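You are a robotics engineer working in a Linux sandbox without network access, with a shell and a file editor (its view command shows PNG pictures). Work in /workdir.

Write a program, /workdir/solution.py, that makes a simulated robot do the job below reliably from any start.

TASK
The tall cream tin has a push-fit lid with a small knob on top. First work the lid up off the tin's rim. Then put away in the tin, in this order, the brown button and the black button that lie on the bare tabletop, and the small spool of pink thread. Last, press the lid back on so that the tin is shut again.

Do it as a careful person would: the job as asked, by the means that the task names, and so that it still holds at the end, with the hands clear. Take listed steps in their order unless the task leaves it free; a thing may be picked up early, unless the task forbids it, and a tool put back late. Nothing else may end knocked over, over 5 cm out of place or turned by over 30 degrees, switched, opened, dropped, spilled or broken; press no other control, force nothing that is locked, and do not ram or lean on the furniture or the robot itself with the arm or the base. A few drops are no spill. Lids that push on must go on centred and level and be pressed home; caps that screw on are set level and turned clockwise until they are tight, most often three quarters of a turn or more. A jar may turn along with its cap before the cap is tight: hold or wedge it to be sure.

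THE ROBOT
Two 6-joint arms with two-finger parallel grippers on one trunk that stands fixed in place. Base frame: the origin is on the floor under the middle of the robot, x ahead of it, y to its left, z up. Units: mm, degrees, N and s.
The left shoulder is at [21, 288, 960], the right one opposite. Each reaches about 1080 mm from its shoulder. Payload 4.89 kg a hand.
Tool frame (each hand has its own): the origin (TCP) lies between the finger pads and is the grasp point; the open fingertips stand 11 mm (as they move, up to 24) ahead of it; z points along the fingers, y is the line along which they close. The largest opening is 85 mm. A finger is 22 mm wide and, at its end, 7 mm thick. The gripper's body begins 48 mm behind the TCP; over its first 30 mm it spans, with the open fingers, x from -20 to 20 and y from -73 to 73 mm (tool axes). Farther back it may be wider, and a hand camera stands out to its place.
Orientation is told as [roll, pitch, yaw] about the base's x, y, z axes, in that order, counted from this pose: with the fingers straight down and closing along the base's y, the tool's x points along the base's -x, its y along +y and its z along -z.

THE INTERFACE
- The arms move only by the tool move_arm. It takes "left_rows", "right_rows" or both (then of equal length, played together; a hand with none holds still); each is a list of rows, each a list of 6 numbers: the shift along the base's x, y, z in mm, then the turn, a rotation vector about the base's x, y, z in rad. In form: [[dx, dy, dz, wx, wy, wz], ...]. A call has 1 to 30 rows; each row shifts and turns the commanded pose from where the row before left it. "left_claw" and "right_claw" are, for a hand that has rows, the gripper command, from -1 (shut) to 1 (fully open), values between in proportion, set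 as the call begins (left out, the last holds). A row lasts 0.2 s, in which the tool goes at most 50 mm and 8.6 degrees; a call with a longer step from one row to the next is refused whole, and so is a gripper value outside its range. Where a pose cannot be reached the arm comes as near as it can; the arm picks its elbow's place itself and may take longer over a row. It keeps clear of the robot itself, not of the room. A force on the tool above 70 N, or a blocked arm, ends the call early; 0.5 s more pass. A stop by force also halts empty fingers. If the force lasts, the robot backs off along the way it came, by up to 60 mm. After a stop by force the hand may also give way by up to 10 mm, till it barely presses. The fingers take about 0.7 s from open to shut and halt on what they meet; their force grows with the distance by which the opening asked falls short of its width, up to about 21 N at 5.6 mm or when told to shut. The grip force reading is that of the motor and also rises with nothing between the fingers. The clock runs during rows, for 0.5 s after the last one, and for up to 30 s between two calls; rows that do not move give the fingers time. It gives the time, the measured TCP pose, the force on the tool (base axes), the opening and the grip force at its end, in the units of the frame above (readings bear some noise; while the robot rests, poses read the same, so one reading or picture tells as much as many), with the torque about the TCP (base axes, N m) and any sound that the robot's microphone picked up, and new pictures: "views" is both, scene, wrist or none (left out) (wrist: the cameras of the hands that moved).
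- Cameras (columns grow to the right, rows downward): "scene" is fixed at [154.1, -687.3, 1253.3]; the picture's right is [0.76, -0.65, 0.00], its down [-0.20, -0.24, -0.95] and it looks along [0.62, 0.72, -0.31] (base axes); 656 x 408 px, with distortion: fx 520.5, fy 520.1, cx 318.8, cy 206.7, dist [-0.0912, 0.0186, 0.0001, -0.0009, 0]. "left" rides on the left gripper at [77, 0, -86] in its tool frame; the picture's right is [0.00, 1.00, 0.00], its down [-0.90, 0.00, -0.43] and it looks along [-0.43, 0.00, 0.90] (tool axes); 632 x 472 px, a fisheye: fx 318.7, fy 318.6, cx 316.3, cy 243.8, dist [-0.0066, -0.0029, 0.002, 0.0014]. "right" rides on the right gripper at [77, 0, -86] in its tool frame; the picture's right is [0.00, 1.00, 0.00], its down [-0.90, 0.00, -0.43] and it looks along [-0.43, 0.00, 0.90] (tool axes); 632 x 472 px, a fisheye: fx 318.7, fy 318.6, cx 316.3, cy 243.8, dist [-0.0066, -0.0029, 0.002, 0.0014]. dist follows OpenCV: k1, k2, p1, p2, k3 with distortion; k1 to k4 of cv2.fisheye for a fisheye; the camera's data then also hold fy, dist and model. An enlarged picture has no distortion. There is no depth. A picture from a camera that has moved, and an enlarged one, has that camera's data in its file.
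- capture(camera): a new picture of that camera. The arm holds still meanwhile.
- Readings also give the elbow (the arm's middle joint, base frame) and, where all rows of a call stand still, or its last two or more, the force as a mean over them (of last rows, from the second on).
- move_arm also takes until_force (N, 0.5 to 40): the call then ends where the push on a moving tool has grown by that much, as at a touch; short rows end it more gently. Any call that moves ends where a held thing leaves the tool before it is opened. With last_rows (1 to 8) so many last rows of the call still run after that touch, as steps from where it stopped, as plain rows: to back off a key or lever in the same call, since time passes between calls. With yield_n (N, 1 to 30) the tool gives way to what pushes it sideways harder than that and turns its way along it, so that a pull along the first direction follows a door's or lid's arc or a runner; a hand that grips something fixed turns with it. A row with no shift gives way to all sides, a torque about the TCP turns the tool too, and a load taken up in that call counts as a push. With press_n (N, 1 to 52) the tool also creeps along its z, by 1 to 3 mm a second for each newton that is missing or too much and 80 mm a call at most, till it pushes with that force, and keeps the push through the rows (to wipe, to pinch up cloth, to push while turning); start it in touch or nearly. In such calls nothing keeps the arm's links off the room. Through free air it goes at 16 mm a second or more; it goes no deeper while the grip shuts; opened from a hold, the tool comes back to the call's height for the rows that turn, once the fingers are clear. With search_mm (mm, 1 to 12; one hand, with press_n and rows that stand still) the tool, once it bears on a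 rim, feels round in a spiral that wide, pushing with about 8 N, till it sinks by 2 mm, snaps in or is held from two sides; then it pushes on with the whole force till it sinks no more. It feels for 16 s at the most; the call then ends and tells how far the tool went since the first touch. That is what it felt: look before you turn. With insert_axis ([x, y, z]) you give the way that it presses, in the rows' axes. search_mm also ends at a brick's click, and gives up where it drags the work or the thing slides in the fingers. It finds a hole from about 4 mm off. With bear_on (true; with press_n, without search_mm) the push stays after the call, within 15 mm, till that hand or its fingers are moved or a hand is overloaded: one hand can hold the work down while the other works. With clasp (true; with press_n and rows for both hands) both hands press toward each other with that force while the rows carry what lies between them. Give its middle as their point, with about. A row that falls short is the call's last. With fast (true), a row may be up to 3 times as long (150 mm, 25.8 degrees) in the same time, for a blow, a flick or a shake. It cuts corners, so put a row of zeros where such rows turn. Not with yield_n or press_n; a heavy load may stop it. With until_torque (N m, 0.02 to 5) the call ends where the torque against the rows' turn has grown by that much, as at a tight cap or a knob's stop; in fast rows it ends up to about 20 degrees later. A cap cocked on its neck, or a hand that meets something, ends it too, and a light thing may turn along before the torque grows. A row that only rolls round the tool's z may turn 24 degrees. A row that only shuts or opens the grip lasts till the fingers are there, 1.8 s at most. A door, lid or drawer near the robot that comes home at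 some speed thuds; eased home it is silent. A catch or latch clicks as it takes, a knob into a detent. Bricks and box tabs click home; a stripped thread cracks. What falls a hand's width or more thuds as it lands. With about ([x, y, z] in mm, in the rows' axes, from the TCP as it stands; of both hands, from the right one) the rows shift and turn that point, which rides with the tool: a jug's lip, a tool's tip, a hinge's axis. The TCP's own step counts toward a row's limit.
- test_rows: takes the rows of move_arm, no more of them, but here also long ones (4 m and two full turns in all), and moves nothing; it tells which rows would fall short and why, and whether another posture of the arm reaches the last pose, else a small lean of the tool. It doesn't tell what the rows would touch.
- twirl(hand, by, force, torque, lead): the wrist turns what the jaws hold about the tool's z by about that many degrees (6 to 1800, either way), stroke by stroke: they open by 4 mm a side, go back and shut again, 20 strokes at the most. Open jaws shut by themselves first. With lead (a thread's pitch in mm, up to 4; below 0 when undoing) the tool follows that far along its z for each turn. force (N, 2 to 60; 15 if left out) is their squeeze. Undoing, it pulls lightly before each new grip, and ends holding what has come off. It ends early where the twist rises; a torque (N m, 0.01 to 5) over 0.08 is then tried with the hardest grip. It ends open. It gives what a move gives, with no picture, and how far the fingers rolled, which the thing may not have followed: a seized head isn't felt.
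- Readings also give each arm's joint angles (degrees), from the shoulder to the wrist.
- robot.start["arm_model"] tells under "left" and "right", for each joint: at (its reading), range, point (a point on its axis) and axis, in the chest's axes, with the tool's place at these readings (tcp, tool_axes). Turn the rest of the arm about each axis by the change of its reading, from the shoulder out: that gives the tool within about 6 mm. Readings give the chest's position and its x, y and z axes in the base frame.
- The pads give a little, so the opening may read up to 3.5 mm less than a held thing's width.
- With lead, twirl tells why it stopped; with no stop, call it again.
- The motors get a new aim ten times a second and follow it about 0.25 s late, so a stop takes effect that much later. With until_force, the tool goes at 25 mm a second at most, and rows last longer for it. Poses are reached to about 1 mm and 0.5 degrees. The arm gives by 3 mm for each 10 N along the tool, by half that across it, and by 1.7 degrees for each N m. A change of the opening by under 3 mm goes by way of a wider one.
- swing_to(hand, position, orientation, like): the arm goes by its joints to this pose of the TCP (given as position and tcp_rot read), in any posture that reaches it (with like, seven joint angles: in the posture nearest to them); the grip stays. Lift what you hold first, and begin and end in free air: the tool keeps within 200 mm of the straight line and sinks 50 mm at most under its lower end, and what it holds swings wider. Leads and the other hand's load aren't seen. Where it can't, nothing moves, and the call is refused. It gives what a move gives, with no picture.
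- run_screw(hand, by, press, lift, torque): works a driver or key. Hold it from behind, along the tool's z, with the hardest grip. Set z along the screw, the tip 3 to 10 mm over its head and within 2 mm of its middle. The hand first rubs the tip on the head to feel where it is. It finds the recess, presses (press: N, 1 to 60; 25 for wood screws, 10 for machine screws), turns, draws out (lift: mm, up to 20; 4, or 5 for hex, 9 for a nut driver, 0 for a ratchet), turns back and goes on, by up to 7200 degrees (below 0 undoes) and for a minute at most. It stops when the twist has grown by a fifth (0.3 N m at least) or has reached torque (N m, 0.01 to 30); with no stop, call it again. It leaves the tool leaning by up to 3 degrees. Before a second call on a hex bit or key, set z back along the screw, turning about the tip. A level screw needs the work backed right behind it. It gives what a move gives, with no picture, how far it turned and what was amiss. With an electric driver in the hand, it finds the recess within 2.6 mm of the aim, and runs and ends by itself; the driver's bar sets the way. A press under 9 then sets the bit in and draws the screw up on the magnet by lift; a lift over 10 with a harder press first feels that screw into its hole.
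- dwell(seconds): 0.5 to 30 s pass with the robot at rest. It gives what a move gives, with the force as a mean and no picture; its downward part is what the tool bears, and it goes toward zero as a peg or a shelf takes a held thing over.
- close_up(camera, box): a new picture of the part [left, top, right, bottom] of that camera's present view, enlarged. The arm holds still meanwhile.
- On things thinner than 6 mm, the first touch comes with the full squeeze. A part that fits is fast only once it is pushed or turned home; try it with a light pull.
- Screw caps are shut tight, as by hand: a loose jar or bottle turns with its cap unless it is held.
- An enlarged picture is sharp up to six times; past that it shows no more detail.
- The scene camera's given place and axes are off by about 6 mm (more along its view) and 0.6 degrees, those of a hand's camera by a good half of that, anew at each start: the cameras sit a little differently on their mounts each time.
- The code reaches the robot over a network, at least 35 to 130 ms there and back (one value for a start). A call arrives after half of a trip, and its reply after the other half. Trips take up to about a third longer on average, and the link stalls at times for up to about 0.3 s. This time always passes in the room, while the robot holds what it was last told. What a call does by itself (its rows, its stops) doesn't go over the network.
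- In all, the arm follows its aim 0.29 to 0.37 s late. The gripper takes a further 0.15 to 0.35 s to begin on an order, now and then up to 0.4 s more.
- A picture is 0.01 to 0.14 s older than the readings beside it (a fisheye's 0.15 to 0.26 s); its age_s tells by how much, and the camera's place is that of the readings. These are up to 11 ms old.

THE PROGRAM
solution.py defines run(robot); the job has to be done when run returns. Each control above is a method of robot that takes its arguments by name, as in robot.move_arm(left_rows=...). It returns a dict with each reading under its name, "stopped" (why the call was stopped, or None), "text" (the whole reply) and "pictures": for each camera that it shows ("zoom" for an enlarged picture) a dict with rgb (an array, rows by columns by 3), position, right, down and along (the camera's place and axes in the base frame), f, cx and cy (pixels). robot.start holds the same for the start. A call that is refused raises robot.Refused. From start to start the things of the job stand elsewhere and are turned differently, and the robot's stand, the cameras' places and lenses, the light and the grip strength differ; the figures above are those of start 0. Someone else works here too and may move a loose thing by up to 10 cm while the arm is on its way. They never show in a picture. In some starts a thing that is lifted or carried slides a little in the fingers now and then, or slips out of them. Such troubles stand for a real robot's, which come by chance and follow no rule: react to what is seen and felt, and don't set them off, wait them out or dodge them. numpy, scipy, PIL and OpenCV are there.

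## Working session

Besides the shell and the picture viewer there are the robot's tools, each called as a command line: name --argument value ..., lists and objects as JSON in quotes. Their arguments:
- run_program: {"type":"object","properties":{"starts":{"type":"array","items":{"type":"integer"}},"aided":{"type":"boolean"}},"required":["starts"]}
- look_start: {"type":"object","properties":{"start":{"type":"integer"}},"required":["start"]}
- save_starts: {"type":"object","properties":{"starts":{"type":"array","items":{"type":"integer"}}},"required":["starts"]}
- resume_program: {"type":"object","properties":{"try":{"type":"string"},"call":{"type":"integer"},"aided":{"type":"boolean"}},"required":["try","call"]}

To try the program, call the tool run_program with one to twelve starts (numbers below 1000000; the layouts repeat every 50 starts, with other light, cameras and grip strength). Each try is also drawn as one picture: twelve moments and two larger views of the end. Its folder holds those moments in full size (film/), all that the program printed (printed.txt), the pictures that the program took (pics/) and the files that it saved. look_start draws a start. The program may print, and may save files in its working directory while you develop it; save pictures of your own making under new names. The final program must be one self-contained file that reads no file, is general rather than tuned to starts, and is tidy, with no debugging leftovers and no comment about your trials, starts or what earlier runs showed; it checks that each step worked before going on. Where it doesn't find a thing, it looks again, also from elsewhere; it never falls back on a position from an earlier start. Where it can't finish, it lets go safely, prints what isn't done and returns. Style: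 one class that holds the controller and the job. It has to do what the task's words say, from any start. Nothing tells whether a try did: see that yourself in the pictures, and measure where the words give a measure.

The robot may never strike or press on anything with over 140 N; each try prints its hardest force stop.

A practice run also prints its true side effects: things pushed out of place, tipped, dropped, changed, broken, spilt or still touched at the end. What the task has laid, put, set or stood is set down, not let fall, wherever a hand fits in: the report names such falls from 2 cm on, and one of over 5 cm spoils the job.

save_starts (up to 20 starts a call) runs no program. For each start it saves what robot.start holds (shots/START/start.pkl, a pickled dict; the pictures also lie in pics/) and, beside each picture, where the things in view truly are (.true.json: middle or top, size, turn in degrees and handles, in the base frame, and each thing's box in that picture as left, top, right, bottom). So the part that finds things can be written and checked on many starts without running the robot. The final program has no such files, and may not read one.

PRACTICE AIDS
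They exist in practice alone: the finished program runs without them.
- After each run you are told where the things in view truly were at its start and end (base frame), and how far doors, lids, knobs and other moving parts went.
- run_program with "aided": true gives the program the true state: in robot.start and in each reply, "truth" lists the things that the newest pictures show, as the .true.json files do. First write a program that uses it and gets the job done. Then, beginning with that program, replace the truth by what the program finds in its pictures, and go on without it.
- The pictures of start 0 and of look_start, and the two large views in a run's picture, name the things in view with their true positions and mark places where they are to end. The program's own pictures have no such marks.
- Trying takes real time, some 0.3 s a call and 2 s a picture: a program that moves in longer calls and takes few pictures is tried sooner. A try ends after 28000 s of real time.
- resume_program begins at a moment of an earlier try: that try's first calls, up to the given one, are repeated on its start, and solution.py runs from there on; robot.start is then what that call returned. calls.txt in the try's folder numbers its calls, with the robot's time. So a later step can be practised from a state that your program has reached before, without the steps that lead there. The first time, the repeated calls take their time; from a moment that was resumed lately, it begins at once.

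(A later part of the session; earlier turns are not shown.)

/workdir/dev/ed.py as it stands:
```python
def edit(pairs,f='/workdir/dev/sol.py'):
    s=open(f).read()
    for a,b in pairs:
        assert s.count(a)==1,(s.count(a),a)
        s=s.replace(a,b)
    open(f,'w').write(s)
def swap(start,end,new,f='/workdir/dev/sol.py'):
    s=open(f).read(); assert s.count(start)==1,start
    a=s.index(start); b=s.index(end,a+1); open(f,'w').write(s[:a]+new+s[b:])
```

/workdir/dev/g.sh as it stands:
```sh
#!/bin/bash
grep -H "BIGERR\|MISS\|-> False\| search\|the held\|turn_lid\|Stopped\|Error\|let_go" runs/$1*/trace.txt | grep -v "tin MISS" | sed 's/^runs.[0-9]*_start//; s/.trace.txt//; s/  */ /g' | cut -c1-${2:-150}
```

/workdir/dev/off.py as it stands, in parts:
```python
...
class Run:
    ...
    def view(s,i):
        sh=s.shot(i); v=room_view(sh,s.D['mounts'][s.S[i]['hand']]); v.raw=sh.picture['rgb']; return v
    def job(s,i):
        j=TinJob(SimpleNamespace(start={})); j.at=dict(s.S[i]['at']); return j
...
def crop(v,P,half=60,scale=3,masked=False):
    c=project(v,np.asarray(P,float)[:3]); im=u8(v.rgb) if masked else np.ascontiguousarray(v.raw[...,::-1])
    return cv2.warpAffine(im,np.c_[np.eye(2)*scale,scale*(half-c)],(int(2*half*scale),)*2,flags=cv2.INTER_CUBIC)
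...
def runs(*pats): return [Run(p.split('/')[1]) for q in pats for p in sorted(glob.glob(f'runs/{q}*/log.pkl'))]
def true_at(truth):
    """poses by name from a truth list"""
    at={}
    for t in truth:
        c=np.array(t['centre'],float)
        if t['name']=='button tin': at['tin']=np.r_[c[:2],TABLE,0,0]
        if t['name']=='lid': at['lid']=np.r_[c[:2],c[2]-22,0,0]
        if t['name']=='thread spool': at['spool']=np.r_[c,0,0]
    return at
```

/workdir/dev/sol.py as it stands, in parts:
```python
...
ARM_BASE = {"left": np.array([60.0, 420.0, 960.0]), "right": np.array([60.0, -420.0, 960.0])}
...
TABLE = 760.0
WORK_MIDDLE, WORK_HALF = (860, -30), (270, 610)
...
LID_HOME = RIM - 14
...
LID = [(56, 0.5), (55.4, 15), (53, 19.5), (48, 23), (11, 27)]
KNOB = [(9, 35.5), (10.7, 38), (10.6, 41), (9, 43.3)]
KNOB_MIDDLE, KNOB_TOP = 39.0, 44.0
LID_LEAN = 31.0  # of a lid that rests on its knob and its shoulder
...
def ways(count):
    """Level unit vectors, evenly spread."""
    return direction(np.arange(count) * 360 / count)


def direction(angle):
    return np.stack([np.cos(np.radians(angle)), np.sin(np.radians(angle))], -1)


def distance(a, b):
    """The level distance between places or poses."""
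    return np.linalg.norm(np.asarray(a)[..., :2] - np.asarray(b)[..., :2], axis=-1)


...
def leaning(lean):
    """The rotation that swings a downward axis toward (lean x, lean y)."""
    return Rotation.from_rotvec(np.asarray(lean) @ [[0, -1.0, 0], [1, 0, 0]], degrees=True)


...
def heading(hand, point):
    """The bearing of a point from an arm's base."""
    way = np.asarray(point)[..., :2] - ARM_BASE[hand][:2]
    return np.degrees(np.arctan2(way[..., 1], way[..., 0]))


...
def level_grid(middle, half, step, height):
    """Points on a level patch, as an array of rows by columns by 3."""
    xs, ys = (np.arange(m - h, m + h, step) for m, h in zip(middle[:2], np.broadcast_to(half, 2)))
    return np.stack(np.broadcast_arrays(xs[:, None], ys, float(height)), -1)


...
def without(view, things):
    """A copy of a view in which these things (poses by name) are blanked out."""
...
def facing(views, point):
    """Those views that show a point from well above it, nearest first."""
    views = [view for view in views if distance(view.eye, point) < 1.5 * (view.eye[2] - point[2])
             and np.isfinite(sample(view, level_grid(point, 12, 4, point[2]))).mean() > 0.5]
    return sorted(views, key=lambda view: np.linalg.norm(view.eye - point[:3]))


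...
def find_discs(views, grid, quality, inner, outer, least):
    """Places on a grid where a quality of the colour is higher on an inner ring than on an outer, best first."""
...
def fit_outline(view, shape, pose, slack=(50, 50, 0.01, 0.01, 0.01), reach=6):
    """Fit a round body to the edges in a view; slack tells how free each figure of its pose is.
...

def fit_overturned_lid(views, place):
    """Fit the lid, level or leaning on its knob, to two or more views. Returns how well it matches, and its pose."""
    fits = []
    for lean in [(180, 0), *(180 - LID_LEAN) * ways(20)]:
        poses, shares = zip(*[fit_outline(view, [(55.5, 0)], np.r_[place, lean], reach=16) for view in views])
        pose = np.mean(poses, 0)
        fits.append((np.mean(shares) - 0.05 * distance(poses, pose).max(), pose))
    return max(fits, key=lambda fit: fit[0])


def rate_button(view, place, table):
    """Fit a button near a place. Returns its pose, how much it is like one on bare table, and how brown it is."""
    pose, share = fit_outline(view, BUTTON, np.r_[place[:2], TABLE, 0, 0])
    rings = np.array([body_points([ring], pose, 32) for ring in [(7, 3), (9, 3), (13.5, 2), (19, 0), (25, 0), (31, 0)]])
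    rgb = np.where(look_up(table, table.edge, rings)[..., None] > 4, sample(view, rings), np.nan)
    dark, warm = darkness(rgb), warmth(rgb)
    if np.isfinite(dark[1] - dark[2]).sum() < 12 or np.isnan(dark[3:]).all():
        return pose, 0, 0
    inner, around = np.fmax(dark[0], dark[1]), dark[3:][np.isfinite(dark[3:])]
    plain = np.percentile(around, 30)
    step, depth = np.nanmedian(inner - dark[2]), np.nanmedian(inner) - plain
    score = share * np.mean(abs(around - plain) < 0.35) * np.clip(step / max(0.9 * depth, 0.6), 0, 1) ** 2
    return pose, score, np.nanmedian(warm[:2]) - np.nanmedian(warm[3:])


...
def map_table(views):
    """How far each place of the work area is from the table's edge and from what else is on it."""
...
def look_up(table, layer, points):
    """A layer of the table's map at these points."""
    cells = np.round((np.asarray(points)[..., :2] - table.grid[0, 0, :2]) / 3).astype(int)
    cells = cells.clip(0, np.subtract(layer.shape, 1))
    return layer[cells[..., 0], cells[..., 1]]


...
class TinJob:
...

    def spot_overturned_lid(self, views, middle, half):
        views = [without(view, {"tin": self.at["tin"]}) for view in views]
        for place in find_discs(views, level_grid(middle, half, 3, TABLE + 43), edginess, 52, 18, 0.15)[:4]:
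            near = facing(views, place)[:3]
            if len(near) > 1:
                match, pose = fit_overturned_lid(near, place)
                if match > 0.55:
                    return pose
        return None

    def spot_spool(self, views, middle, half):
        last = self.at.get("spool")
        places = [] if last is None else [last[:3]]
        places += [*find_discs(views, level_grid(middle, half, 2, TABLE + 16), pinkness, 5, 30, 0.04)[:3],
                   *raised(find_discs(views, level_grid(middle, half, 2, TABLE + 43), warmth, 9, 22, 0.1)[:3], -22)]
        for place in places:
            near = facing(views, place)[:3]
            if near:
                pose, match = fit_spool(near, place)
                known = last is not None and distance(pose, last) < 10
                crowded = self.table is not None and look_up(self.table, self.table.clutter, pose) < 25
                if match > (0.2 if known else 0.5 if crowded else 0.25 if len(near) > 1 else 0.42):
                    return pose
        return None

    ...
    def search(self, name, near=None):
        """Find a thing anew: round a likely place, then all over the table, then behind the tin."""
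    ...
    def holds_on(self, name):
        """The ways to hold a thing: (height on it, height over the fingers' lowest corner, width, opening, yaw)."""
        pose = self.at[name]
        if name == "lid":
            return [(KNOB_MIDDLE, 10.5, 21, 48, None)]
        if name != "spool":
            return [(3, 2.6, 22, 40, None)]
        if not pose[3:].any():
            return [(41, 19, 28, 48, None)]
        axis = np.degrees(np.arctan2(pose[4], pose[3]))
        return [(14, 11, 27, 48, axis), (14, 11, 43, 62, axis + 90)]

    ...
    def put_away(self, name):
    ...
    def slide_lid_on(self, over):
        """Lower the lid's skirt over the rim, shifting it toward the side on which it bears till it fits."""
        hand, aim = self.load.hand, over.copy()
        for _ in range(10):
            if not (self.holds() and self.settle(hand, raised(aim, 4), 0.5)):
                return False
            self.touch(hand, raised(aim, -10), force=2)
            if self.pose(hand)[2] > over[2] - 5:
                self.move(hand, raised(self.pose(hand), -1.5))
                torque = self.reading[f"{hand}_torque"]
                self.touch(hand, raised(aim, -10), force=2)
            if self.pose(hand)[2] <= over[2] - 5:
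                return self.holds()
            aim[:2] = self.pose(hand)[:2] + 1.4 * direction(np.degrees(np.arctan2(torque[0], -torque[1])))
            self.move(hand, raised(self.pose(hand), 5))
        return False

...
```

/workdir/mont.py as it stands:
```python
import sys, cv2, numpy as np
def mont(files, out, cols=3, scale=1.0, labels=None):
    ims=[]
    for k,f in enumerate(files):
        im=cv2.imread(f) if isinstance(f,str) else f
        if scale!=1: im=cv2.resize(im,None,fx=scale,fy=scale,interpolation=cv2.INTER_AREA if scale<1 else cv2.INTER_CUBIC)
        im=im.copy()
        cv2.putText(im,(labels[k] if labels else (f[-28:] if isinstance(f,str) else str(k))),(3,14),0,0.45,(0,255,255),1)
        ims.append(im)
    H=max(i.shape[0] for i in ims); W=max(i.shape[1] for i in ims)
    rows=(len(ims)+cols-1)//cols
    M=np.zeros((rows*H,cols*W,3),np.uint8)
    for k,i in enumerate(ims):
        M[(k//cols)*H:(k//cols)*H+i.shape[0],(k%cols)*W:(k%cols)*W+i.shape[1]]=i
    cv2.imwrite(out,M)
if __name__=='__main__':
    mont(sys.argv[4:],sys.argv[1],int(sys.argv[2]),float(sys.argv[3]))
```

View /workdir/runs/022_start56/film.png

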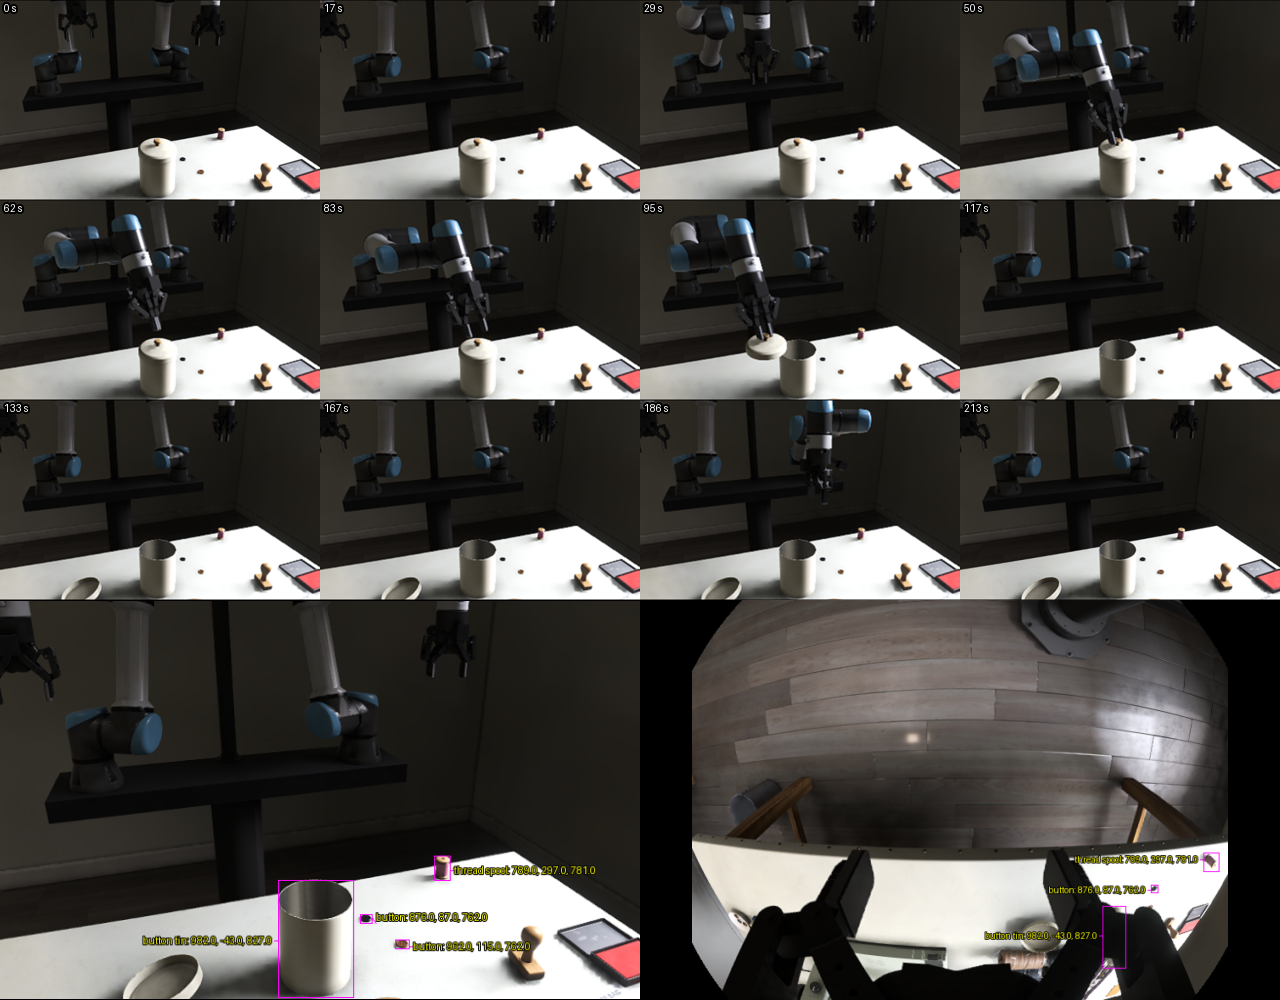

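```bash
cd /workdir; cat dev/t19.py; cat > dev/t25.py <<'EOF'
from off import *
ims=[];lab=[]
for r in runs('01[4-9]','02'):
    last=None
    for i,s in enumerate(r.S):
        T=[t for t in s['truth'] if t['name']=='lid']
        if T and T[0]['tilt']>90 and not s['load']:
            key=tuple(np.round(np.array(T[0]['centre'])/10))
            if key!=last: print(r.name,i,T[0]); last=key
EOF
python3 dev/t25.py | cut -c1-200; python3 - <<'EOF'
import sys; sys.path.insert(0,'dev')
from off import *
r=Run('022_start56'); P=np.array([980,-262,803.])
I=[i for i in range(14,32) if facing([r.view(i)],P)]
print(I)
mont([crop(r.view(i),P,110,1.5,True) for i in I],'view/a.jpg',4,1,[str(i) for i in I])
EOF
```

```text
from off import *
def show(rn,idx,tin):
    r=Run(rn); V=[r.view(i) for i in idx]; j=r.job(idx[-1]); j.at={'tin':np.r_[tin,TABLE,0,0]}
    T=[t for t in r.S[idx[-1]]['truth'] if t['name']=='lid'][0]
    W=[without(v,j.at) for v in V]
    t0=time.time()
    for place in find_discs(W, level_grid(WORK_MIDDLE, WORK_HALF, 3, TABLE + 43), edginess, 52, 18, 0.15)[:4]:
        near=facing(W,place)[:3]
        print('  cand',place,len(near),fit_overturned_lid(near,place) if len(near)>1 else '')
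    p=j.spot_lid(V,WORK_MIDDLE,WORK_HALF)
    k=np.subtract(T['handles'][0],T['centre']); k/=np.linalg.norm(k)
    print(rn,idx,p,None if p is None else (leaning(p[3:]).apply([0,0,22])+p[:3],leaning(p[3:]).apply([0,0,1])),T['centre'],k,round(time.time()-t0,1))
if __name__=='__main__':
    show('015_start5',[0,1],[818,-24]); show('015_start5',[5,6],[818,-24]); show('014_start5',[8,9],[818,-24])
014_start5 10 {'name': 'lid', 'centre': [907.0, -202.0, 782.0], 'size': [112.0, 112.0, 44.0], 'yaw': 167.0, 'tilt': 180, 'foot_top_z': [760.0, 804.0], 'handles': [[907.0, -202.0, 764.0]]}
014_start5 16 {'name': 'lid', 'centre': [943.0, -251.0, 783.0], 'size': [112.0, 112.0, 44.0], 'yaw': -141.0, 'tilt': 149, 'foot_top_z': [724.0, 842.0], 'handles': [[935.0, -248.0, 768.0]]}
014_start5 33 {'name': 'lid', 'centre': [932.0, -247.0, 782.0], 'size': [112.0, 112.0, 44.0], 'yaw': -148.0, 'tilt': 180, 'foot_top_z': [760.0, 804.0], 'handles': [[932.0, -247.0, 764.0]]}
014_start5 39 {'name': 'lid', 'centre': [932.0, -243.0, 782.0], 'size': [112.0, 112.0, 44.0], 'yaw': -145.0, 'tilt': 180, 'foot_top_z': [760.0, 804.0], 'handles': [[932.0, -243.0, 764.0]]}
014_start5 41 {'name': 'lid', 'centre': [934.0, -254.0, 782.0], 'size': [112.0, 112.0, 44.0], 'yaw': -145.0, 'tilt': 180, 'foot_top_z': [760.0, 804.0], 'handles': [[934.0, -254.0, 764.0]]}
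015_start5 0 {'name': 'lid', 'centre': [907.0, -202.0, 782.0], 'size': [112.0, 112.0, 44.0], 'yaw': 167.0, 'tilt': 180, 'foot_top_z': [760.0, 804.0], 'handles': [[907.0, -202.0, 764.0]]}
015_start5 3 {'name': 'lid', 'centre': [910.0, -201.0, 806.0], 'size': [112.0, 112.0, 44.0], 'yaw': 170.0, 'tilt': 178, 'foot_top_z': [782.0, 831.0], 'handles': [[910.0, -201.0, 789.0]]}
015_start5 4 {'name': 'lid', 'centre': [780.0, -261.0, 803.0], 'size': [112.0, 112.0, 44.0], 'yaw': 164.0, 'tilt': 149, 'foot_top_z': [746.0, 861.0], 'handles': [[771.0, -264.0, 788.0]]}
015_start5 5 {'name': 'lid', 'centre': [782.0, -262.0, 783.0], 'size': [112.0, 112.0, 44.0], 'yaw': 165.0, 'tilt': 149, 'foot_top_z': [725.0, 840.0], 'handles': [[773.0, -265.0, 768.0]]}
016_start5 0 {'name': 'lid', 'centre': [907.0, -202.0, 782.0], 'size': [112.0, 112.0, 44.0], 'yaw': 167.0, 'tilt': 180, 'foot_top_z': [760.0, 804.0], 'handles': [[907.0, -202.0, 764.0]]}
016_start5 6 {'name': 'lid', 'centre': [833.0, 93.0, 783.0], 'size': [112.0, 112.0, 44.0], 'yaw': -42.0, 'tilt': 149, 'foot_top_z': [724.0, 841.0], 'handles': [[842.0, 92.0, 768.0]]}
022_start53 18 {'name': 'lid', 'centre': [835.0, -168.0, 783.0], 'size': [112.0, 112.0, 44.0], 'yaw': 83.0, 'tilt': 149, 'foot_top_z': [727.0, 838.0], 'handles': [[830.0, -176.0, 768.0]]}
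022_start56 14 {'name': 'lid', 'centre': [980.0, -262.0, 783.0], 'size': [112.0, 112.0, 44.0], 'yaw': 168.0, 'tilt': 164, 'foot_top_z': [743.0, 823.0], 'handles': [[983.0, -257.0, 766.0]]}
[14, 15, 18, 19, 20, 21, 22, 23, 25, 28, 29, 30, 31]
```

View /workdir/view/a.jpg

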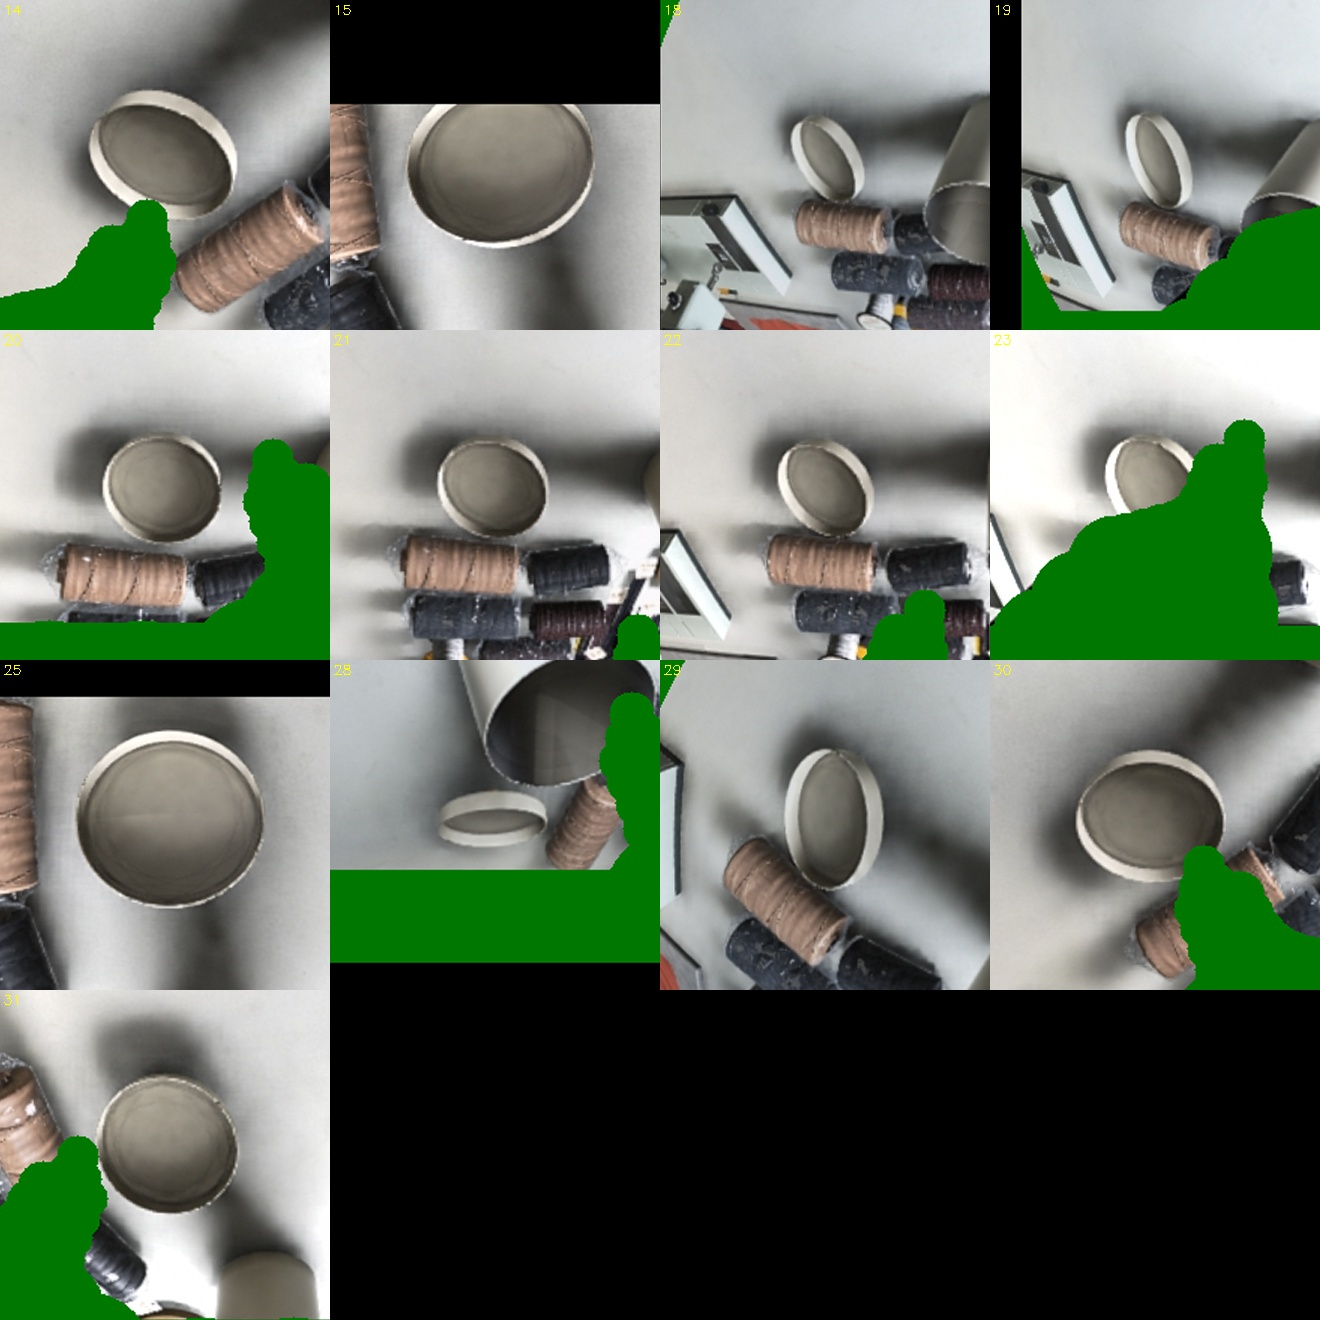

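```bash
cd /workdir; ls -d runs/01[2-7]* | wc -l; for d in runs/01[2347]*; do python3 - "$d" <<'EOF'
import sys,re,os
f=sys.argv[1]+'/trace.txt'
if os.path.exists(f):
    cur='';out=[]
    for l in open(f):
        m=re.search(r'(open_tin|put_away.*|shut_tin)',l)
        if m: cur=m.group(1)[:22]
        if 'the held' in l:
            p=re.findall(r'\[([^\]]*)\]',l); out.append((cur,p[0].split(),p[1].split()[2]))
    if out: print(sys.argv[1][5:],out)
EOF
done 2>&1 | cut -c1-400
```

```text
31
013_start0 [("put_away ['black butto", ['-1.7', '1.2', '-7.6'], '802.9'), ("put_away ['black butto", ['0.', '0.', '162.4'], '930.'), ("put_away ['spool']", ['-64.8', '-365.6', '1.2'], '960.9')]
014_start1 [("put_away ['brown butto", ['0.', '0.', '0.'], '811.5')]
014_start10 [("put_away ['brown butto", ['0.', '0.', '0.'], '787.4')]
014_start13 [("put_away ['spool']", ['140.', '-23.4', '-0.8'], '889.')]
014_start5 [('open_tin', ['0.2', '-2.1', '-132.2'], '915.2'), ("put_away ['spool']", ['0.', '0.', '0.'], '898.1')]
014_start9 [("put_away ['brown butto", ['0.', '0.', '133.4'], '945.3'), ("put_away ['spool']", ['0.', '0.', '130.8'], '947.5')]
017_start17 [('open_tin', ['0.', '0.', '0.'], '969.8')]
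017_start25 [("put_away ['brown butto", ['0.', '0.', '0.'], '940.6')]
```

```bash
cd /workdir; cat > dev/t26.py <<'EOF'
from off import *
from multiprocessing import Pool
def fit_new(views, place, slack=4, w=0.02):
    fits = []
    for lean in [(0, 0), *LID_LEAN / 2 * ways(8), *LID_LEAN * ways(16)]:
        start = np.r_[place, lean]
        poses, shares = zip(*[fit_outline(view, [(55.5, 0)], start, (50, 50, 0.01, slack, slack), 16) for view in views])
        pose = np.mean(poses, 0)
        fits.append((np.mean(shares) - 0.05 * distance(poses, pose).max() - w*np.linalg.norm(np.array(poses)[:,3:]-pose[3:],axis=1).max(), pose))
    return max(fits, key=lambda fit: fit[0])
CASES=[('015_start5',[0,1]),('015_start5',[5,6]),('014_start5',[8,9]),('016_start5',[6,7]),('022_start53',[18,19]),('022_start53',[20,21]),('022_start56',[14,15]),('022_start56',list(range(16,24))),('022_start56',[24,25]),('022_start56',[28,29]),('022_start56',[30,31])]
CASES+=[(f'017_start{k}',list(range(8))) for k in range(16,28,2)]+[('022_start53',[22,23]),('022_start56',[26,27])]
def work(c):
    rn,idx=c; r=Run(rn); V=[r.view(i) for i in idx]
    T=[t for i in idx for t in r.S[i]['truth'] if t['name']=='lid']; T=T[-1] if T else None
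    tin=[t for s in r.S[:idx[-1]+1] for t in s['truth'] if t['name']=='button tin']; tin=tin[-1]['centre'] if tin else [818,-24]
    at={'tin':np.r_[tin[:2],TABLE,0,0]}
    if T and T['centre'][2]>890: at['lid']=np.r_[tin[:2],LID_HOME,0,0]
    W=[without(v,at) for v in V]; out=[]
    for place in find_discs(W, level_grid(WORK_MIDDLE, WORK_HALF, 3, TABLE + 43), edginess, 52, 18, 0.15)[:4]:
        near=facing(W,place)[:3]
        if len(near)<2: continue
        good=T and T['tilt']>90 and distance(place,T['centre'])<40
        s=f"{rn} {idx[0]} {'TRUE' if good else 'no  '} old {fit_overturned_lid(near,place)[0]:.2f}"
        for sl in (.01,1,4):
            m,p=fit_new(near,place,sl); s+=f' | {m:.2f}'
            if good:
                k=np.subtract(T['handles'][0],T['centre']); k=-k/np.linalg.norm(k); u=leaning(p[3:]).apply([0,0,1])
                s+=f' e {np.linalg.norm(p[:3]-22*u-T["centre"]):.1f} a {np.degrees(np.arccos(u@k)):.0f}'
        out.append(s)
    return out
if __name__=='__main__':
    for o in Pool(2).map(work,CASES): 
        for l in o: print(l)
EOF
time python3 dev/t26.py > /tmp/o.txt; grep TRUE /tmp/o.txt; grep -v TRUE /tmp/o.txt | sort -k12 -r | head -8
```

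```text
015_start5 0 TRUE old 0.81 | 0.81 e 1.9 a 0 | 0.81 e 2.0 a 1 | 0.83 e 2.1 a 4
015_start5 5 TRUE old 0.59 | 0.54 e 3.0 a 3 | 0.62 e 1.2 a 5 | 0.65 e 1.1 a 5
016_start5 6 TRUE old 0.56 | 0.56 e 1.9 a 3 | 0.72 e 1.5 a 3 | 0.72 e 1.5 a 3
022_start53 18 TRUE old 0.87 | 0.76 e 1.8 a 17 | 0.77 e 2.7 a 3 | 0.75 e 2.6 a 3
022_start53 20 TRUE old 0.63 | 0.64 e 2.7 a 5 | 0.63 e 2.6 a 5 | 0.60 e 2.5 a 5
022_start56 14 TRUE old 0.45 | 0.66 e 4.2 a 5 | 0.90 e 1.6 a 5 | 0.91 e 1.6 a 5
022_start56 30 no   old 0.49 | 0.48 | 0.45 | 0.45
022_start56 30 no   old 0.45 | 0.39 | 0.35 | 0.35
022_start56 30 no   old 0.38 | 0.23 | 0.27 | 0.27
022_start56 30 no   old 0.28 | 0.27 | 0.30 | 0.34
022_start56 26 no   old 0.52 | 0.45 | 0.41 | 0.46
022_start56 26 no   old 0.33 | 0.37 | 0.29 | 0.22
022_start56 26 no   old 0.23 | 0.15 | 0.16 | 0.15
022_start56 26 no   old 0.08 | 0.09 | 0.12 | 0.11
real	2m23.441s
user	4m30.757s
sys	0m1.141s
```

```bash
cd /workdir; sort -k14 -r /tmp/o.txt | grep -v TRUE | awk '{print $7,$9,$11,$1,$2}' | sort -k2 -r | head -5; cat > dev/t27.py <<'EOF'
from off import *
from t26 import CASES
import functools
@functools.cache
def table(rn):
    r=Run({'015_start5':'014_start5','016_start5':'014_start5'}.get(rn,rn)); a0=true_at(r.S[3]['truth']+r.S[7]['truth']); a0['lid']=np.r_[a0['tin'][:2],LID_HOME,0,0]
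    return map_table([without(r.view(i),a0) for i in range(8)])
if __name__=='__main__':
  for rn,idx in CASES[:11]:
    r=Run(rn); V=[r.view(i) for i in idx]
    T=[t for i in idx for t in r.S[i]['truth'] if t['name']=='lid']
    if not T or T[-1]['tilt']<90: continue
    T=T[-1]; tin=[t for s in r.S[:idx[-1]+1] for t in s['truth'] if t['name']=='button tin']; tin=tin[-1]['centre'] if tin else [818,-24]
    W=[without(v,{'tin':np.r_[tin[:2],TABLE,0,0]}) for v in V]; tb=table(rn)
    k=np.subtract(T['handles'][0],T['centre']); c=T['centre']-22*k/np.linalg.norm(k); s=f'{rn} {idx[0]} near {len(facing(W,c))} cl {look_up(tb,tb.clutter,c):.0f}'
    for q,a,b,least in [(edginess,52,18,.15),(darkness,35,70,.05),(warmth,35,70,.02)]:
        P=find_discs(W, level_grid(WORK_MIDDLE, WORK_HALF, 3, TABLE + 43), q,a,b,least)
        free=(look_up(tb,tb.clutter,P)>15)&(look_up(tb,tb.edge,P)>15)
        d=distance(P,c); s+=f' | {q.__name__} '+(f'rank {np.argmin(d)}/{free[:np.argmin(d)].sum()} d {d.min():.0f}' if len(d) and d.min()<40 else 'none')+f' n {len(P)}/{free.sum()}'
    print(s)
EOF
python3 dev/t27.py
```

```text
0.49 0.51 0.53 017_start24 0
0.48 0.49 0.47 017_start24 0
0.47 0.47 0.51 017_start26 0
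0.48 0.45 0.45 022_start56 30
0.45 0.45 0.42 017_start22 0
015_start5 0 near 2 cl 131 | edginess rank 1/1 d 13 n 8/8 | darkness none n 8/2 | warmth rank 2/0 d 12 n 8/3
015_start5 5 near 2 cl 237 | edginess rank 1/1 d 13 n 7/6 | darkness none n 8/2 | warmth rank 2/0 d 12 n 8/2
016_start5 6 near 2 cl 185 | edginess rank 1/1 d 14 n 7/6 | darkness none n 8/1 | warmth rank 3/0 d 10 n 8/1
022_start53 18 near 2 cl 241 | edginess rank 0/0 d 12 n 8/6 | darkness none n 8/3 | warmth none n 8/3
022_start53 20 near 2 cl 241 | edginess rank 1/1 d 14 n 8/8 | darkness none n 8/4 | warmth none n 8/3
022_start56 14 near 2 cl 107 | edginess rank 3/2 d 12 n 6/5 | darkness rank 4/2 d 12 n 8/5 | warmth rank 1/0 d 5 n 8/1
022_start56 16 near 6 cl 107 | edginess none n 8/4 | darkness none n 8/3 | warmth rank 4/0 d 15 n 8/1
022_start56 24 near 1 cl 107 | edginess rank 5/2 d 9 n 7/4 | darkness rank 6/1 d 19 n 8/3 | warmth rank 3/0 d 6 n 8/1
022_start56 28 near 2 cl 107 | edginess none n 5/4 | darkness none n 8/3 | warmth rank 3/0 d 9 n 8/1
022_start56 30 near 2 cl 107 | edginess rank 5/4 d 15 n 7/5 | darkness none n 8/4 | warmth rank 0/0 d 9 n 8/1
```

```bash
cd /workdir/dev; cat > e10.py <<'EOF'
from ed import *
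swap('def fit_overturned_lid(','def rate_button(','''def fit_overturned_lid(views, place):
    """Fit the brim of the lid, as it rests on its knob, to some views. Returns how well it matches, and the pose."""
    fits = []
    for lean in [(0, 0), *LID_LEAN / 2 * ways(8), *LID_LEAN * ways(16)]:
        poses, shares = zip(*[fit_outline(view, BRIM, np.r_[place, lean], (50, 50, 0.01, 1, 1), 16) for view in views])
        pose = np.mean(poses, 0)
        spread = abs(poses - pose).max(0)
        pose[3:] -= 180 * direction(angle_of(pose[3:]))
        fits.append((np.mean(shares) - 0.05 * np.hypot(*spread[:2]) - 0.02 * np.hypot(*spread[3:]), pose))
    return max(fits, key=lambda fit: fit[0])


''')
swap('    def spot_overturned_lid(','    def spot_spool(','''    def spot_overturned_lid(self, views, middle, half):
        views = [without(view, {"tin": self.at["tin"]}) for view in views]
        grid, room = level_grid(middle, half, 3, TABLE + 43), np.minimum(self.table.clutter, self.table.edge)
        for places in (find_discs(views, grid, warmth, 35, 70, 0.02), find_discs(views, grid, edginess, 52, 18, 0.15)):
            for place in places[look_up(self.table, room, places) > 15][:4]:
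                near = facing(views, place)[:3]
                if len(near) > 1:
                    match, pose = fit_overturned_lid(near, place)
                    if match > 0.55:
                        return pose
        return None

''')
edit([
('KNOB = [(9,','BRIM = [(55.5, 0)]\nKNOB = [(9,'),
('''def distance(a, b):''','''def angle_of(way):
    return np.degrees(np.arctan2(way[..., 1], way[..., 0]))


def distance(a, b):'''),
('''    way = np.asarray(point)[..., :2] - ARM_BASE[hand][:2]
    return np.degrees(np.arctan2(way[..., 1], way[..., 0]))
''','''    return angle_of(np.asarray(point)[..., :2] - ARM_BASE[hand][:2])
'''),
("axis = np.degrees(np.arctan2(pose[4], pose[3]))","axis = angle_of(pose[3:])"),
("1.4 * direction(np.degrees(np.arctan2(torque[0], -torque[1])))","1.4 * direction(angle_of(np.array(torque)) + 90)"),
])
EOF
python3 e10.py; cd ..; cat > dev/t28.py <<'EOF'
from off import *
from t26 import CASES
from t27 import table
from multiprocessing import Pool
def work(c):
    rn,idx=c; r=Run(rn); V=[r.view(i) for i in idx]
    T=[t for i in idx for t in r.S[i]['truth'] if t['name']=='lid']; T=T[-1] if T else None
    tin=[t for s in r.S[:idx[-1]+1] for t in s['truth'] if t['name']=='button tin']; tin=tin[-1]['centre'] if tin else [818,-24]
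    j=r.job(idx[-1]); j.at={'tin':np.r_[tin[:2],TABLE,0,0]}; j.table=table(rn)
    if T and T['centre'][2]>890: V=[without(v,{'lid':np.r_[tin[:2],LID_HOME,0,0]}) for v in V]
    t0=time.time(); p=j.spot_overturned_lid(V,WORK_MIDDLE,WORK_HALF); s=f"{rn} {idx[0]} tilt {T and T['tilt']} {time.time()-t0:.0f}s {p}"
    if p is not None and T:
        k=np.subtract(T['handles'][0],T['centre']); k=k/np.linalg.norm(k); u=leaning(p[3:]).apply([0,0,1])
        s+=f' e {np.linalg.norm(p[:3]+22*u-T["centre"]):.1f} a {np.degrees(np.arccos(u@k)):.0f}'
    return s
if __name__=='__main__':
    for o in Pool(2).map(work,CASES,1): print(o)
EOF
python3 dev/t28.py
```

```text
015_start5 0 tilt 180 2s [ 906.34 -203.38  803.    111.55  140.42] e 2.0 a 1
015_start5 5 tilt 149 1s [ 793.38 -259.92  803.    147.7    20.62] e 1.2 a 6
014_start5 8 tilt 0 8s None
016_start5 6 tilt 149 1s [ 821.42   94.09  803.   -148.17   13.91] e 1.2 a 1
022_start53 18 tilt 149 3s [ 840.06 -160.82  803.     90.72  118.63] e 2.7 a 3
022_start53 20 tilt 149 6s [ 838.22 -159.53  803.     58.11  137.06] e 2.6 a 5
022_start56 14 tilt 164 1s [ 977.21 -268.07  803.    -64.08 -152.07] e 1.6 a 5
022_start56 16 tilt 164 2s [ 977.25 -267.16  803.    -43.47 -158.28] e 1.8 a 6
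022_start56 24 tilt 164 1s None
022_start56 28 tilt 164 1s None
022_start56 30 tilt 164 1s [ 977.68 -267.6   803.    -53.18 -154.98] e 1.2 a 5
017_start16 0 tilt 0 9s None
017_start18 0 tilt 0 6s None
017_start20 0 tilt 0 7s None
017_start22 0 tilt 0 5s None
017_start24 0 tilt 0 1s None
017_start26 0 tilt 0 1s None
022_start53 22 tilt None 0s None
022_start56 26 tilt None 3s None
```

```bash
cd /workdir; for s in 50 51 55 58 60 61; do dev/g.sh 022_start$s 130; done; grep -n "shut_tin" -A70 runs/022_start61/trace.txt | grep -v "unseen\|plan_grasp\|pick_up\|fetch\|close_on" | sed 's/  */ /g' | cut -c1-170
```

```text
50: 37 49.0 INJECT the held lid [ 739.4 -301. 954.9 9.9 0.1 0. ]
50: 41 54.0 search ['lid', '[ 739.5 -301. 954.9 9.9 0.1 0. ]']
50: 58 78.6 INJECT the held lid [ 738.7 -302.3 939.1 9.9 0.1 0. ]
50:132 198.0 INJECT the held black button [ 840.9 -160.1 850. 18.8 -0.2 0.3]
50:140 209.4 search ['black button', '[ 840.9 -159.9 850.2 18.8 -0.2 0.3]']
50:180 266.7 spot #31x2 black button MISS [[738.0, -304.0, 766.0], [738.0, -303.0, 769.0]]
50:188 277.6 spot #33x1 spool MISS [[894.0, 225.0, 781.0]]
50:218 325.3 . r [ 48.4 -229.7 1.4] [798.7 42.2 831.7 31.7 -0.1 0.1] w 0.0 F [0.6, 0.9, 0.7] T [-0.08, -0.01, 0.0] stopped in row 
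50:219 326.9 search ['spool', '[799.1 42.9 831.7 31.9 -0.1 0.2]']
51: 36 47.9 INJECT the held lid [ 910.1 -168.9 934.9 16.5 3.1 0.8]
51: 39 52.6 INJECT the held lid [ 909.9 -168.6 948.9 16.5 3. 0.8]
51: 43 57.7 search ['lid', '[ 909.8 -168.6 949.9 16.5 3. 0.8]']
51: 44 58.7 . r [ 0. 0. 25.1] [ 910.4 -169.1 958.3 16.5 3.2 0.8] w 0.0 F [-0.1, -0.4, 0.2] T [0.0, 0.02, -0.01] stopped in row 1 (
51: 61 85.2 INJECT the held lid [ 910. -169.9 938.5 16.5 3.7 1.3]
51: 64 89.7 INJECT the held lid [ 911. -169.2 951.9 16.5 3.7 1.3]
51: 68 94.6 search ['lid', '[ 910.9 -169.2 951.9 16.5 3.7 1.3]']
55: 36 47.8 INJECT the held lid [817.4 -23.7 935.6 27.4 -0.1 -0. ]
55: 39 52.2 INJECT the held lid [817.3 -23.6 943.9 27.4 -0.1 -0. ]
55: 42 56.7 INJECT the held lid [817.1 -23.5 955.1 27.4 -0.1 0. ]
55: 46 61.9 set_down -> False
55: 46 61.9 search ['lid', '[817.1 -23.4 955.4 27.4 -0.1 -0. ]']
55: 66 94.0 INJECT the held lid [ 912.9 -279.9 899.7 8.9 0.1 -0.1]
55: 70 98.8 set_down -> False
55: 70 98.8 search ['lid', '[ 913. -279.9 899.7 8.9 0.1 -0.1]']
58: 89 133.8 INJECT the held black button [ 766.3 -365.4 948.6 4.6 0.6 0.3]
58:110 164.9 INJECT the held spool [847. 90.4 833.7 -22.8 -0.1 0.1]
58:114 169.9 set_down -> False
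58:114 169.9 search ['spool', '[847.1 90.3 833.6 -22.8 -0.1 0. ]']
58:167 255.4 INJECT the held lid [ 751.8 -389.7 943.2 2.9 -0.1 -0.2]
58:230 321.2 slide_lid_on -> False
58:230 321.2 seat_lid -> False
60: 36 50.7 INJECT the held lid [ 881.8 -172.1 938.3 16.9 -0.3 -0.2]
60: 41 58.5 INJECT the held lid [ 878.6 -321.7 967.2 6.8 0.2 0. ]
60: 45 63.6 set_down -> False
60: 45 63.6 search ['lid', '[ 878.6 -321.5 966. 6.8 0.2 0. ]']
60: 69 101.4 INJECT the held brown button [915.4 -15.1 832.3 25.5 10.8 5.4]
60: 77 112.6 search ['brown button', '[915.4 -14.8 832.6 25.5 10.9 5.4]']
60: 96 138.9 close_on -> False
60:108 155.7 INJECT the held brown button [870.8 -50.7 796.6 44.5 -0.2 -0.1]
60:116 167.8 search ['brown button', '[870.8 -50.7 796.9 44.5 -0.1 -0.1]']
61: 29 36.8 spot #8x1 brown button MISS [[854.0, -49.0, 762.0], [812.0, 70.0, 762.0]]
61: 33 40.2 spot #9x1 brown button MISS [[854.0, -49.0, 762.0], [812.0, 70.0, 762.0]]
61: 37 48.8 INJECT the held lid [ 850.4 -151.3 945.6 19. -0.1 0.1]
61: 41 53.9 . r [ 0. 0. 20.7] [ 850.9 -151.6 959.3 19. -0.3 0.1] w 0.0 F [-0.5, -0.3, 0.6] T [0.0, 0.03, 0.01] stopped in row 2 (r
61: 42 55.4 set_down -> False
61: 42 55.4 search ['lid', '[ 850.8 -151.6 959.3 19. -0.2 0.2]']
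61: 52 70.8 spot #12x1 brown button MISS [[854.0, -49.0, 762.0], [812.0, 70.0, 762.0]]
61: 56 74.1 spot #13x1 brown button MISS [[854.0, -49.0, 762.0], [812.0, 70.0, 762.0]]
61: 64 88.5 . r [ -0.5 0.1 -131.2] [ 855. -351.5 845.6 5.1 0. -0.2] w 0.0 F [1.1, 0.3, 0.7] T [0.04, -0.06, -0.01] stopped in row 
61: 65 90.1 set_down -> False
61: 65 90.1 search ['lid', '[ 855. -351.6 845.7 5.1 -0.1 -0.2]']
61:186 277.9 . r [ 0. 0. 153.2] [ 861.6 -370.2 964.4 3.3 0.4 0.1] w 0.1 F [-0.3, -1.1, -0.6] T [0.01, 0.01, 0.04] stopped in row 8
61:187 279.4 seat_lid -> False
61:187 279.4 search ['lid', '[ 861.5 -370.3 964.3 3.3 0.4 0.1]']
61:209 309.0 seat_lid -> False
61:209 310.2 INJECT the held lid [ 866.8 -284.4 965.7 14.5 -0.2 0.1]
61:213 315.2 set_down -> False
61:213 315.2 search ['lid', '[ 866.8 -284.6 965.8 14.4 -0.2 0.1]']
61:230 341.1 INJECT the held lid [ 864.8 -282.1 869. 30. 0. 0. ]
61:234 346.1 seat_lid -> False
61:234 346.1 search ['lid', '[ 864.9 -281.9 869.1 30. 0. 0. ]']
116:174 260.8 shut_tin 
120-178 265.7 spot #31x1 tin [ 850.4 -152.6 760. -0. -0. ] err [ 0.4 -0.6] tz 827.0 tilt 0
121-178 265.7 spot #31x1 lid [ 861.2 -370.8 760. 0. 0. ] err [ 0.2 -0.8] tz 782.0 tilt 0
123-182 269.5 spot #32x1 tin MISS [[850.0, -152.0, 827.0]]
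124-182 269.5 spot #32x1 lid [ 861.1 -370.5 760. 0. -0. ] err [ 0.1 -0.5] tz 782.0 tilt 0
126-185 275.1 seat_lid 
127-186 277.9 . r [ 0. 0. 153.2] [ 861.6 -370.2 964.4 3.3 0.4 0.1] w 0.1 F [-0.3, -1.1, -0.6] T [0.01, 0.01, 0.04] stopped in row 8 (right hand): the held 
128-187 279.4 seat_lid -> False
129-187 279.4 search ['lid', '[ 861.5 -370.3 964.3 3.3 0.4 0.1]']
130-194 288.4 spot #34x2 lid [ 856. -361.1 760. -0. 0. ] err [ 0. -0.1] tz 782.0 tilt 0
134-197 293.9 spot #35x1 tin [ 850.6 -153. 760. -0. -0. ] err [ 0.6 -1. ] tz 827.0 tilt 0
135-197 293.9 spot #35x1 lid [ 855.7 -361.8 760. 0. 0. ] err [-0.3 -0.8] tz 782.0 tilt 0
137-201 297.7 spot #36x1 tin MISS [[850.0, -152.0, 827.0]]
138-201 297.7 spot #36x1 lid [ 855.6 -361.3 760. 0. -0. ] err [-0.4 -0.3] tz 782.0 tilt 0
140-205 304.2 seat_lid 
141- lid fit [-0.5 3.9 1.7 -4.1 4.4] 0.9 at [ 867. -258.8 914.4] [([868.0, -261.0, 935.0], 5)]
142-209 309.0 spot #37x1 tin [ 850.1 -152.1 760. -0. -0. ] err [ 0.1 -0.1] tz 827.0 tilt 0
143-209 309.0 seat_lid -> False
144-209 309.0 set_down 
145-209 309.0 plan_set_down -> ['[ 866. -328. 760.]', '[ 866. -328. 812.4 6.5 0. 0. ]']
146-209 310.2 INJECT the held lid [ 866.8 -284.4 965.7 14.5 -0.2 0.1]
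147-213 315.2 set_down -> False
148-213 315.2 search ['lid', '[ 866.8 -284.6 965.8 14.4 -0.2 0.1]']
149-220 324.5 spot #39x2 lid [ 864.9 -282.6 760. 0. 0. ] err [-0.1 -1.6] tz 782.0 tilt 0
153-223 330.4 spot #40x1 tin [ 850.2 -152.2 760. -0. -0. ] err [ 0.2 -0.2] tz 827.0 tilt 0
154-223 330.4 spot #40x1 lid [ 865.5 -283.2 760. 0. 0. ] err [ 0.5 -2.2] tz 782.0 tilt 0
156-227 334.2 spot #41x1 tin MISS [[850.0, -152.0, 827.0]]
157-227 334.2 spot #41x1 lid [ 865.3 -281.7 760. 0. 0. ] err [ 0.3 -0.7] tz 782.0 tilt 0
159-230 339.7 seat_lid 
160-230 341.1 INJECT the held lid [ 864.8 -282.1 869. 30. 0. 0. ]
161-234 346.1 seat_lid -> False
162-234 346.1 search ['lid', '[ 864.9 -281.9 869.1 30. 0. 0. ]']
163-241 356.5 spot #43x2 lid [ 865.6 -282.5 760. -0. 0. ] err [ 0.6 -0.5] tz 782.0 tilt 0
167-244 362.5 spot #44x1 tin [ 850.4 -152.3 760. -0. -0. ] err [ 0.4 -0.3] tz 827.0 tilt 0
168-244 362.5 spot #44x1 lid [ 865.2 -283.2 760. 0. 0. ] err [ 0.2 -1.2] tz 782.0 tilt 0
170-248 366.3 spot #45x1 tin MISS [[850.0, -152.0, 827.0]]
171-248 366.3 spot #45x1 lid [ 865.1 -282.3 760. 0. 0. ] err [ 0.1 -0.3] tz 782.0 tilt 0
173-251 371.8 seat_lid 
174- lid fit [ 1.1 -1.7 0.7 -3.5 -2.3] 0.76 at [ 869.3 -265.3 914.7] [([869.0, -265.0, 937.0], 4)]
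175-255 376.2 spot #46x1 tin [ 850.1 -152. 760. -0. -0. ] err [ 0.1 -0. ] tz 827.0 tilt 0
176-256 378.3 slide_lid_on ['[ 849.2 -150.3 946.7 18.7 0. 0. ]']
177-264 387.1 . r [ 0.7 -0.1 -14.5] [ 848.5 -150.5 932.2 18.6 0.1 0.4] w 20.5 F [0.0, -0.7, -1.5] T [0.06, -0.09, -0.01] stopped in row 4 (right hand): the force snap
178-265 389.2 . r [0. 0. 0.] [ 848.4 -150.2 932.6 18.6 0.1 -0.3] w 48.2 F [-0.01, -0.03, 0.0] T [0.0, 0.0, 0.0] pop
179-265 389.2 press_lid ['right']
180-268 391.5 spot #47x1 lid [ 849.6 -150.1 881. 0. -0. ] err [ 0.6 -0.1] tz 904.0 tilt 0
181-271 397.2 . r [ -0.1 -0.1 -24.2] [ 849.4 -151.3 948.8 18.7 0. -0.1] w 0.0 F [0.8, -0.1, 1.2] T [-0.01, 0.0, -0.04] stopped in row 7 (right hand): the force snap
182-Done: both buttons and the spool are in the tin, and its lid is pressed home.
```

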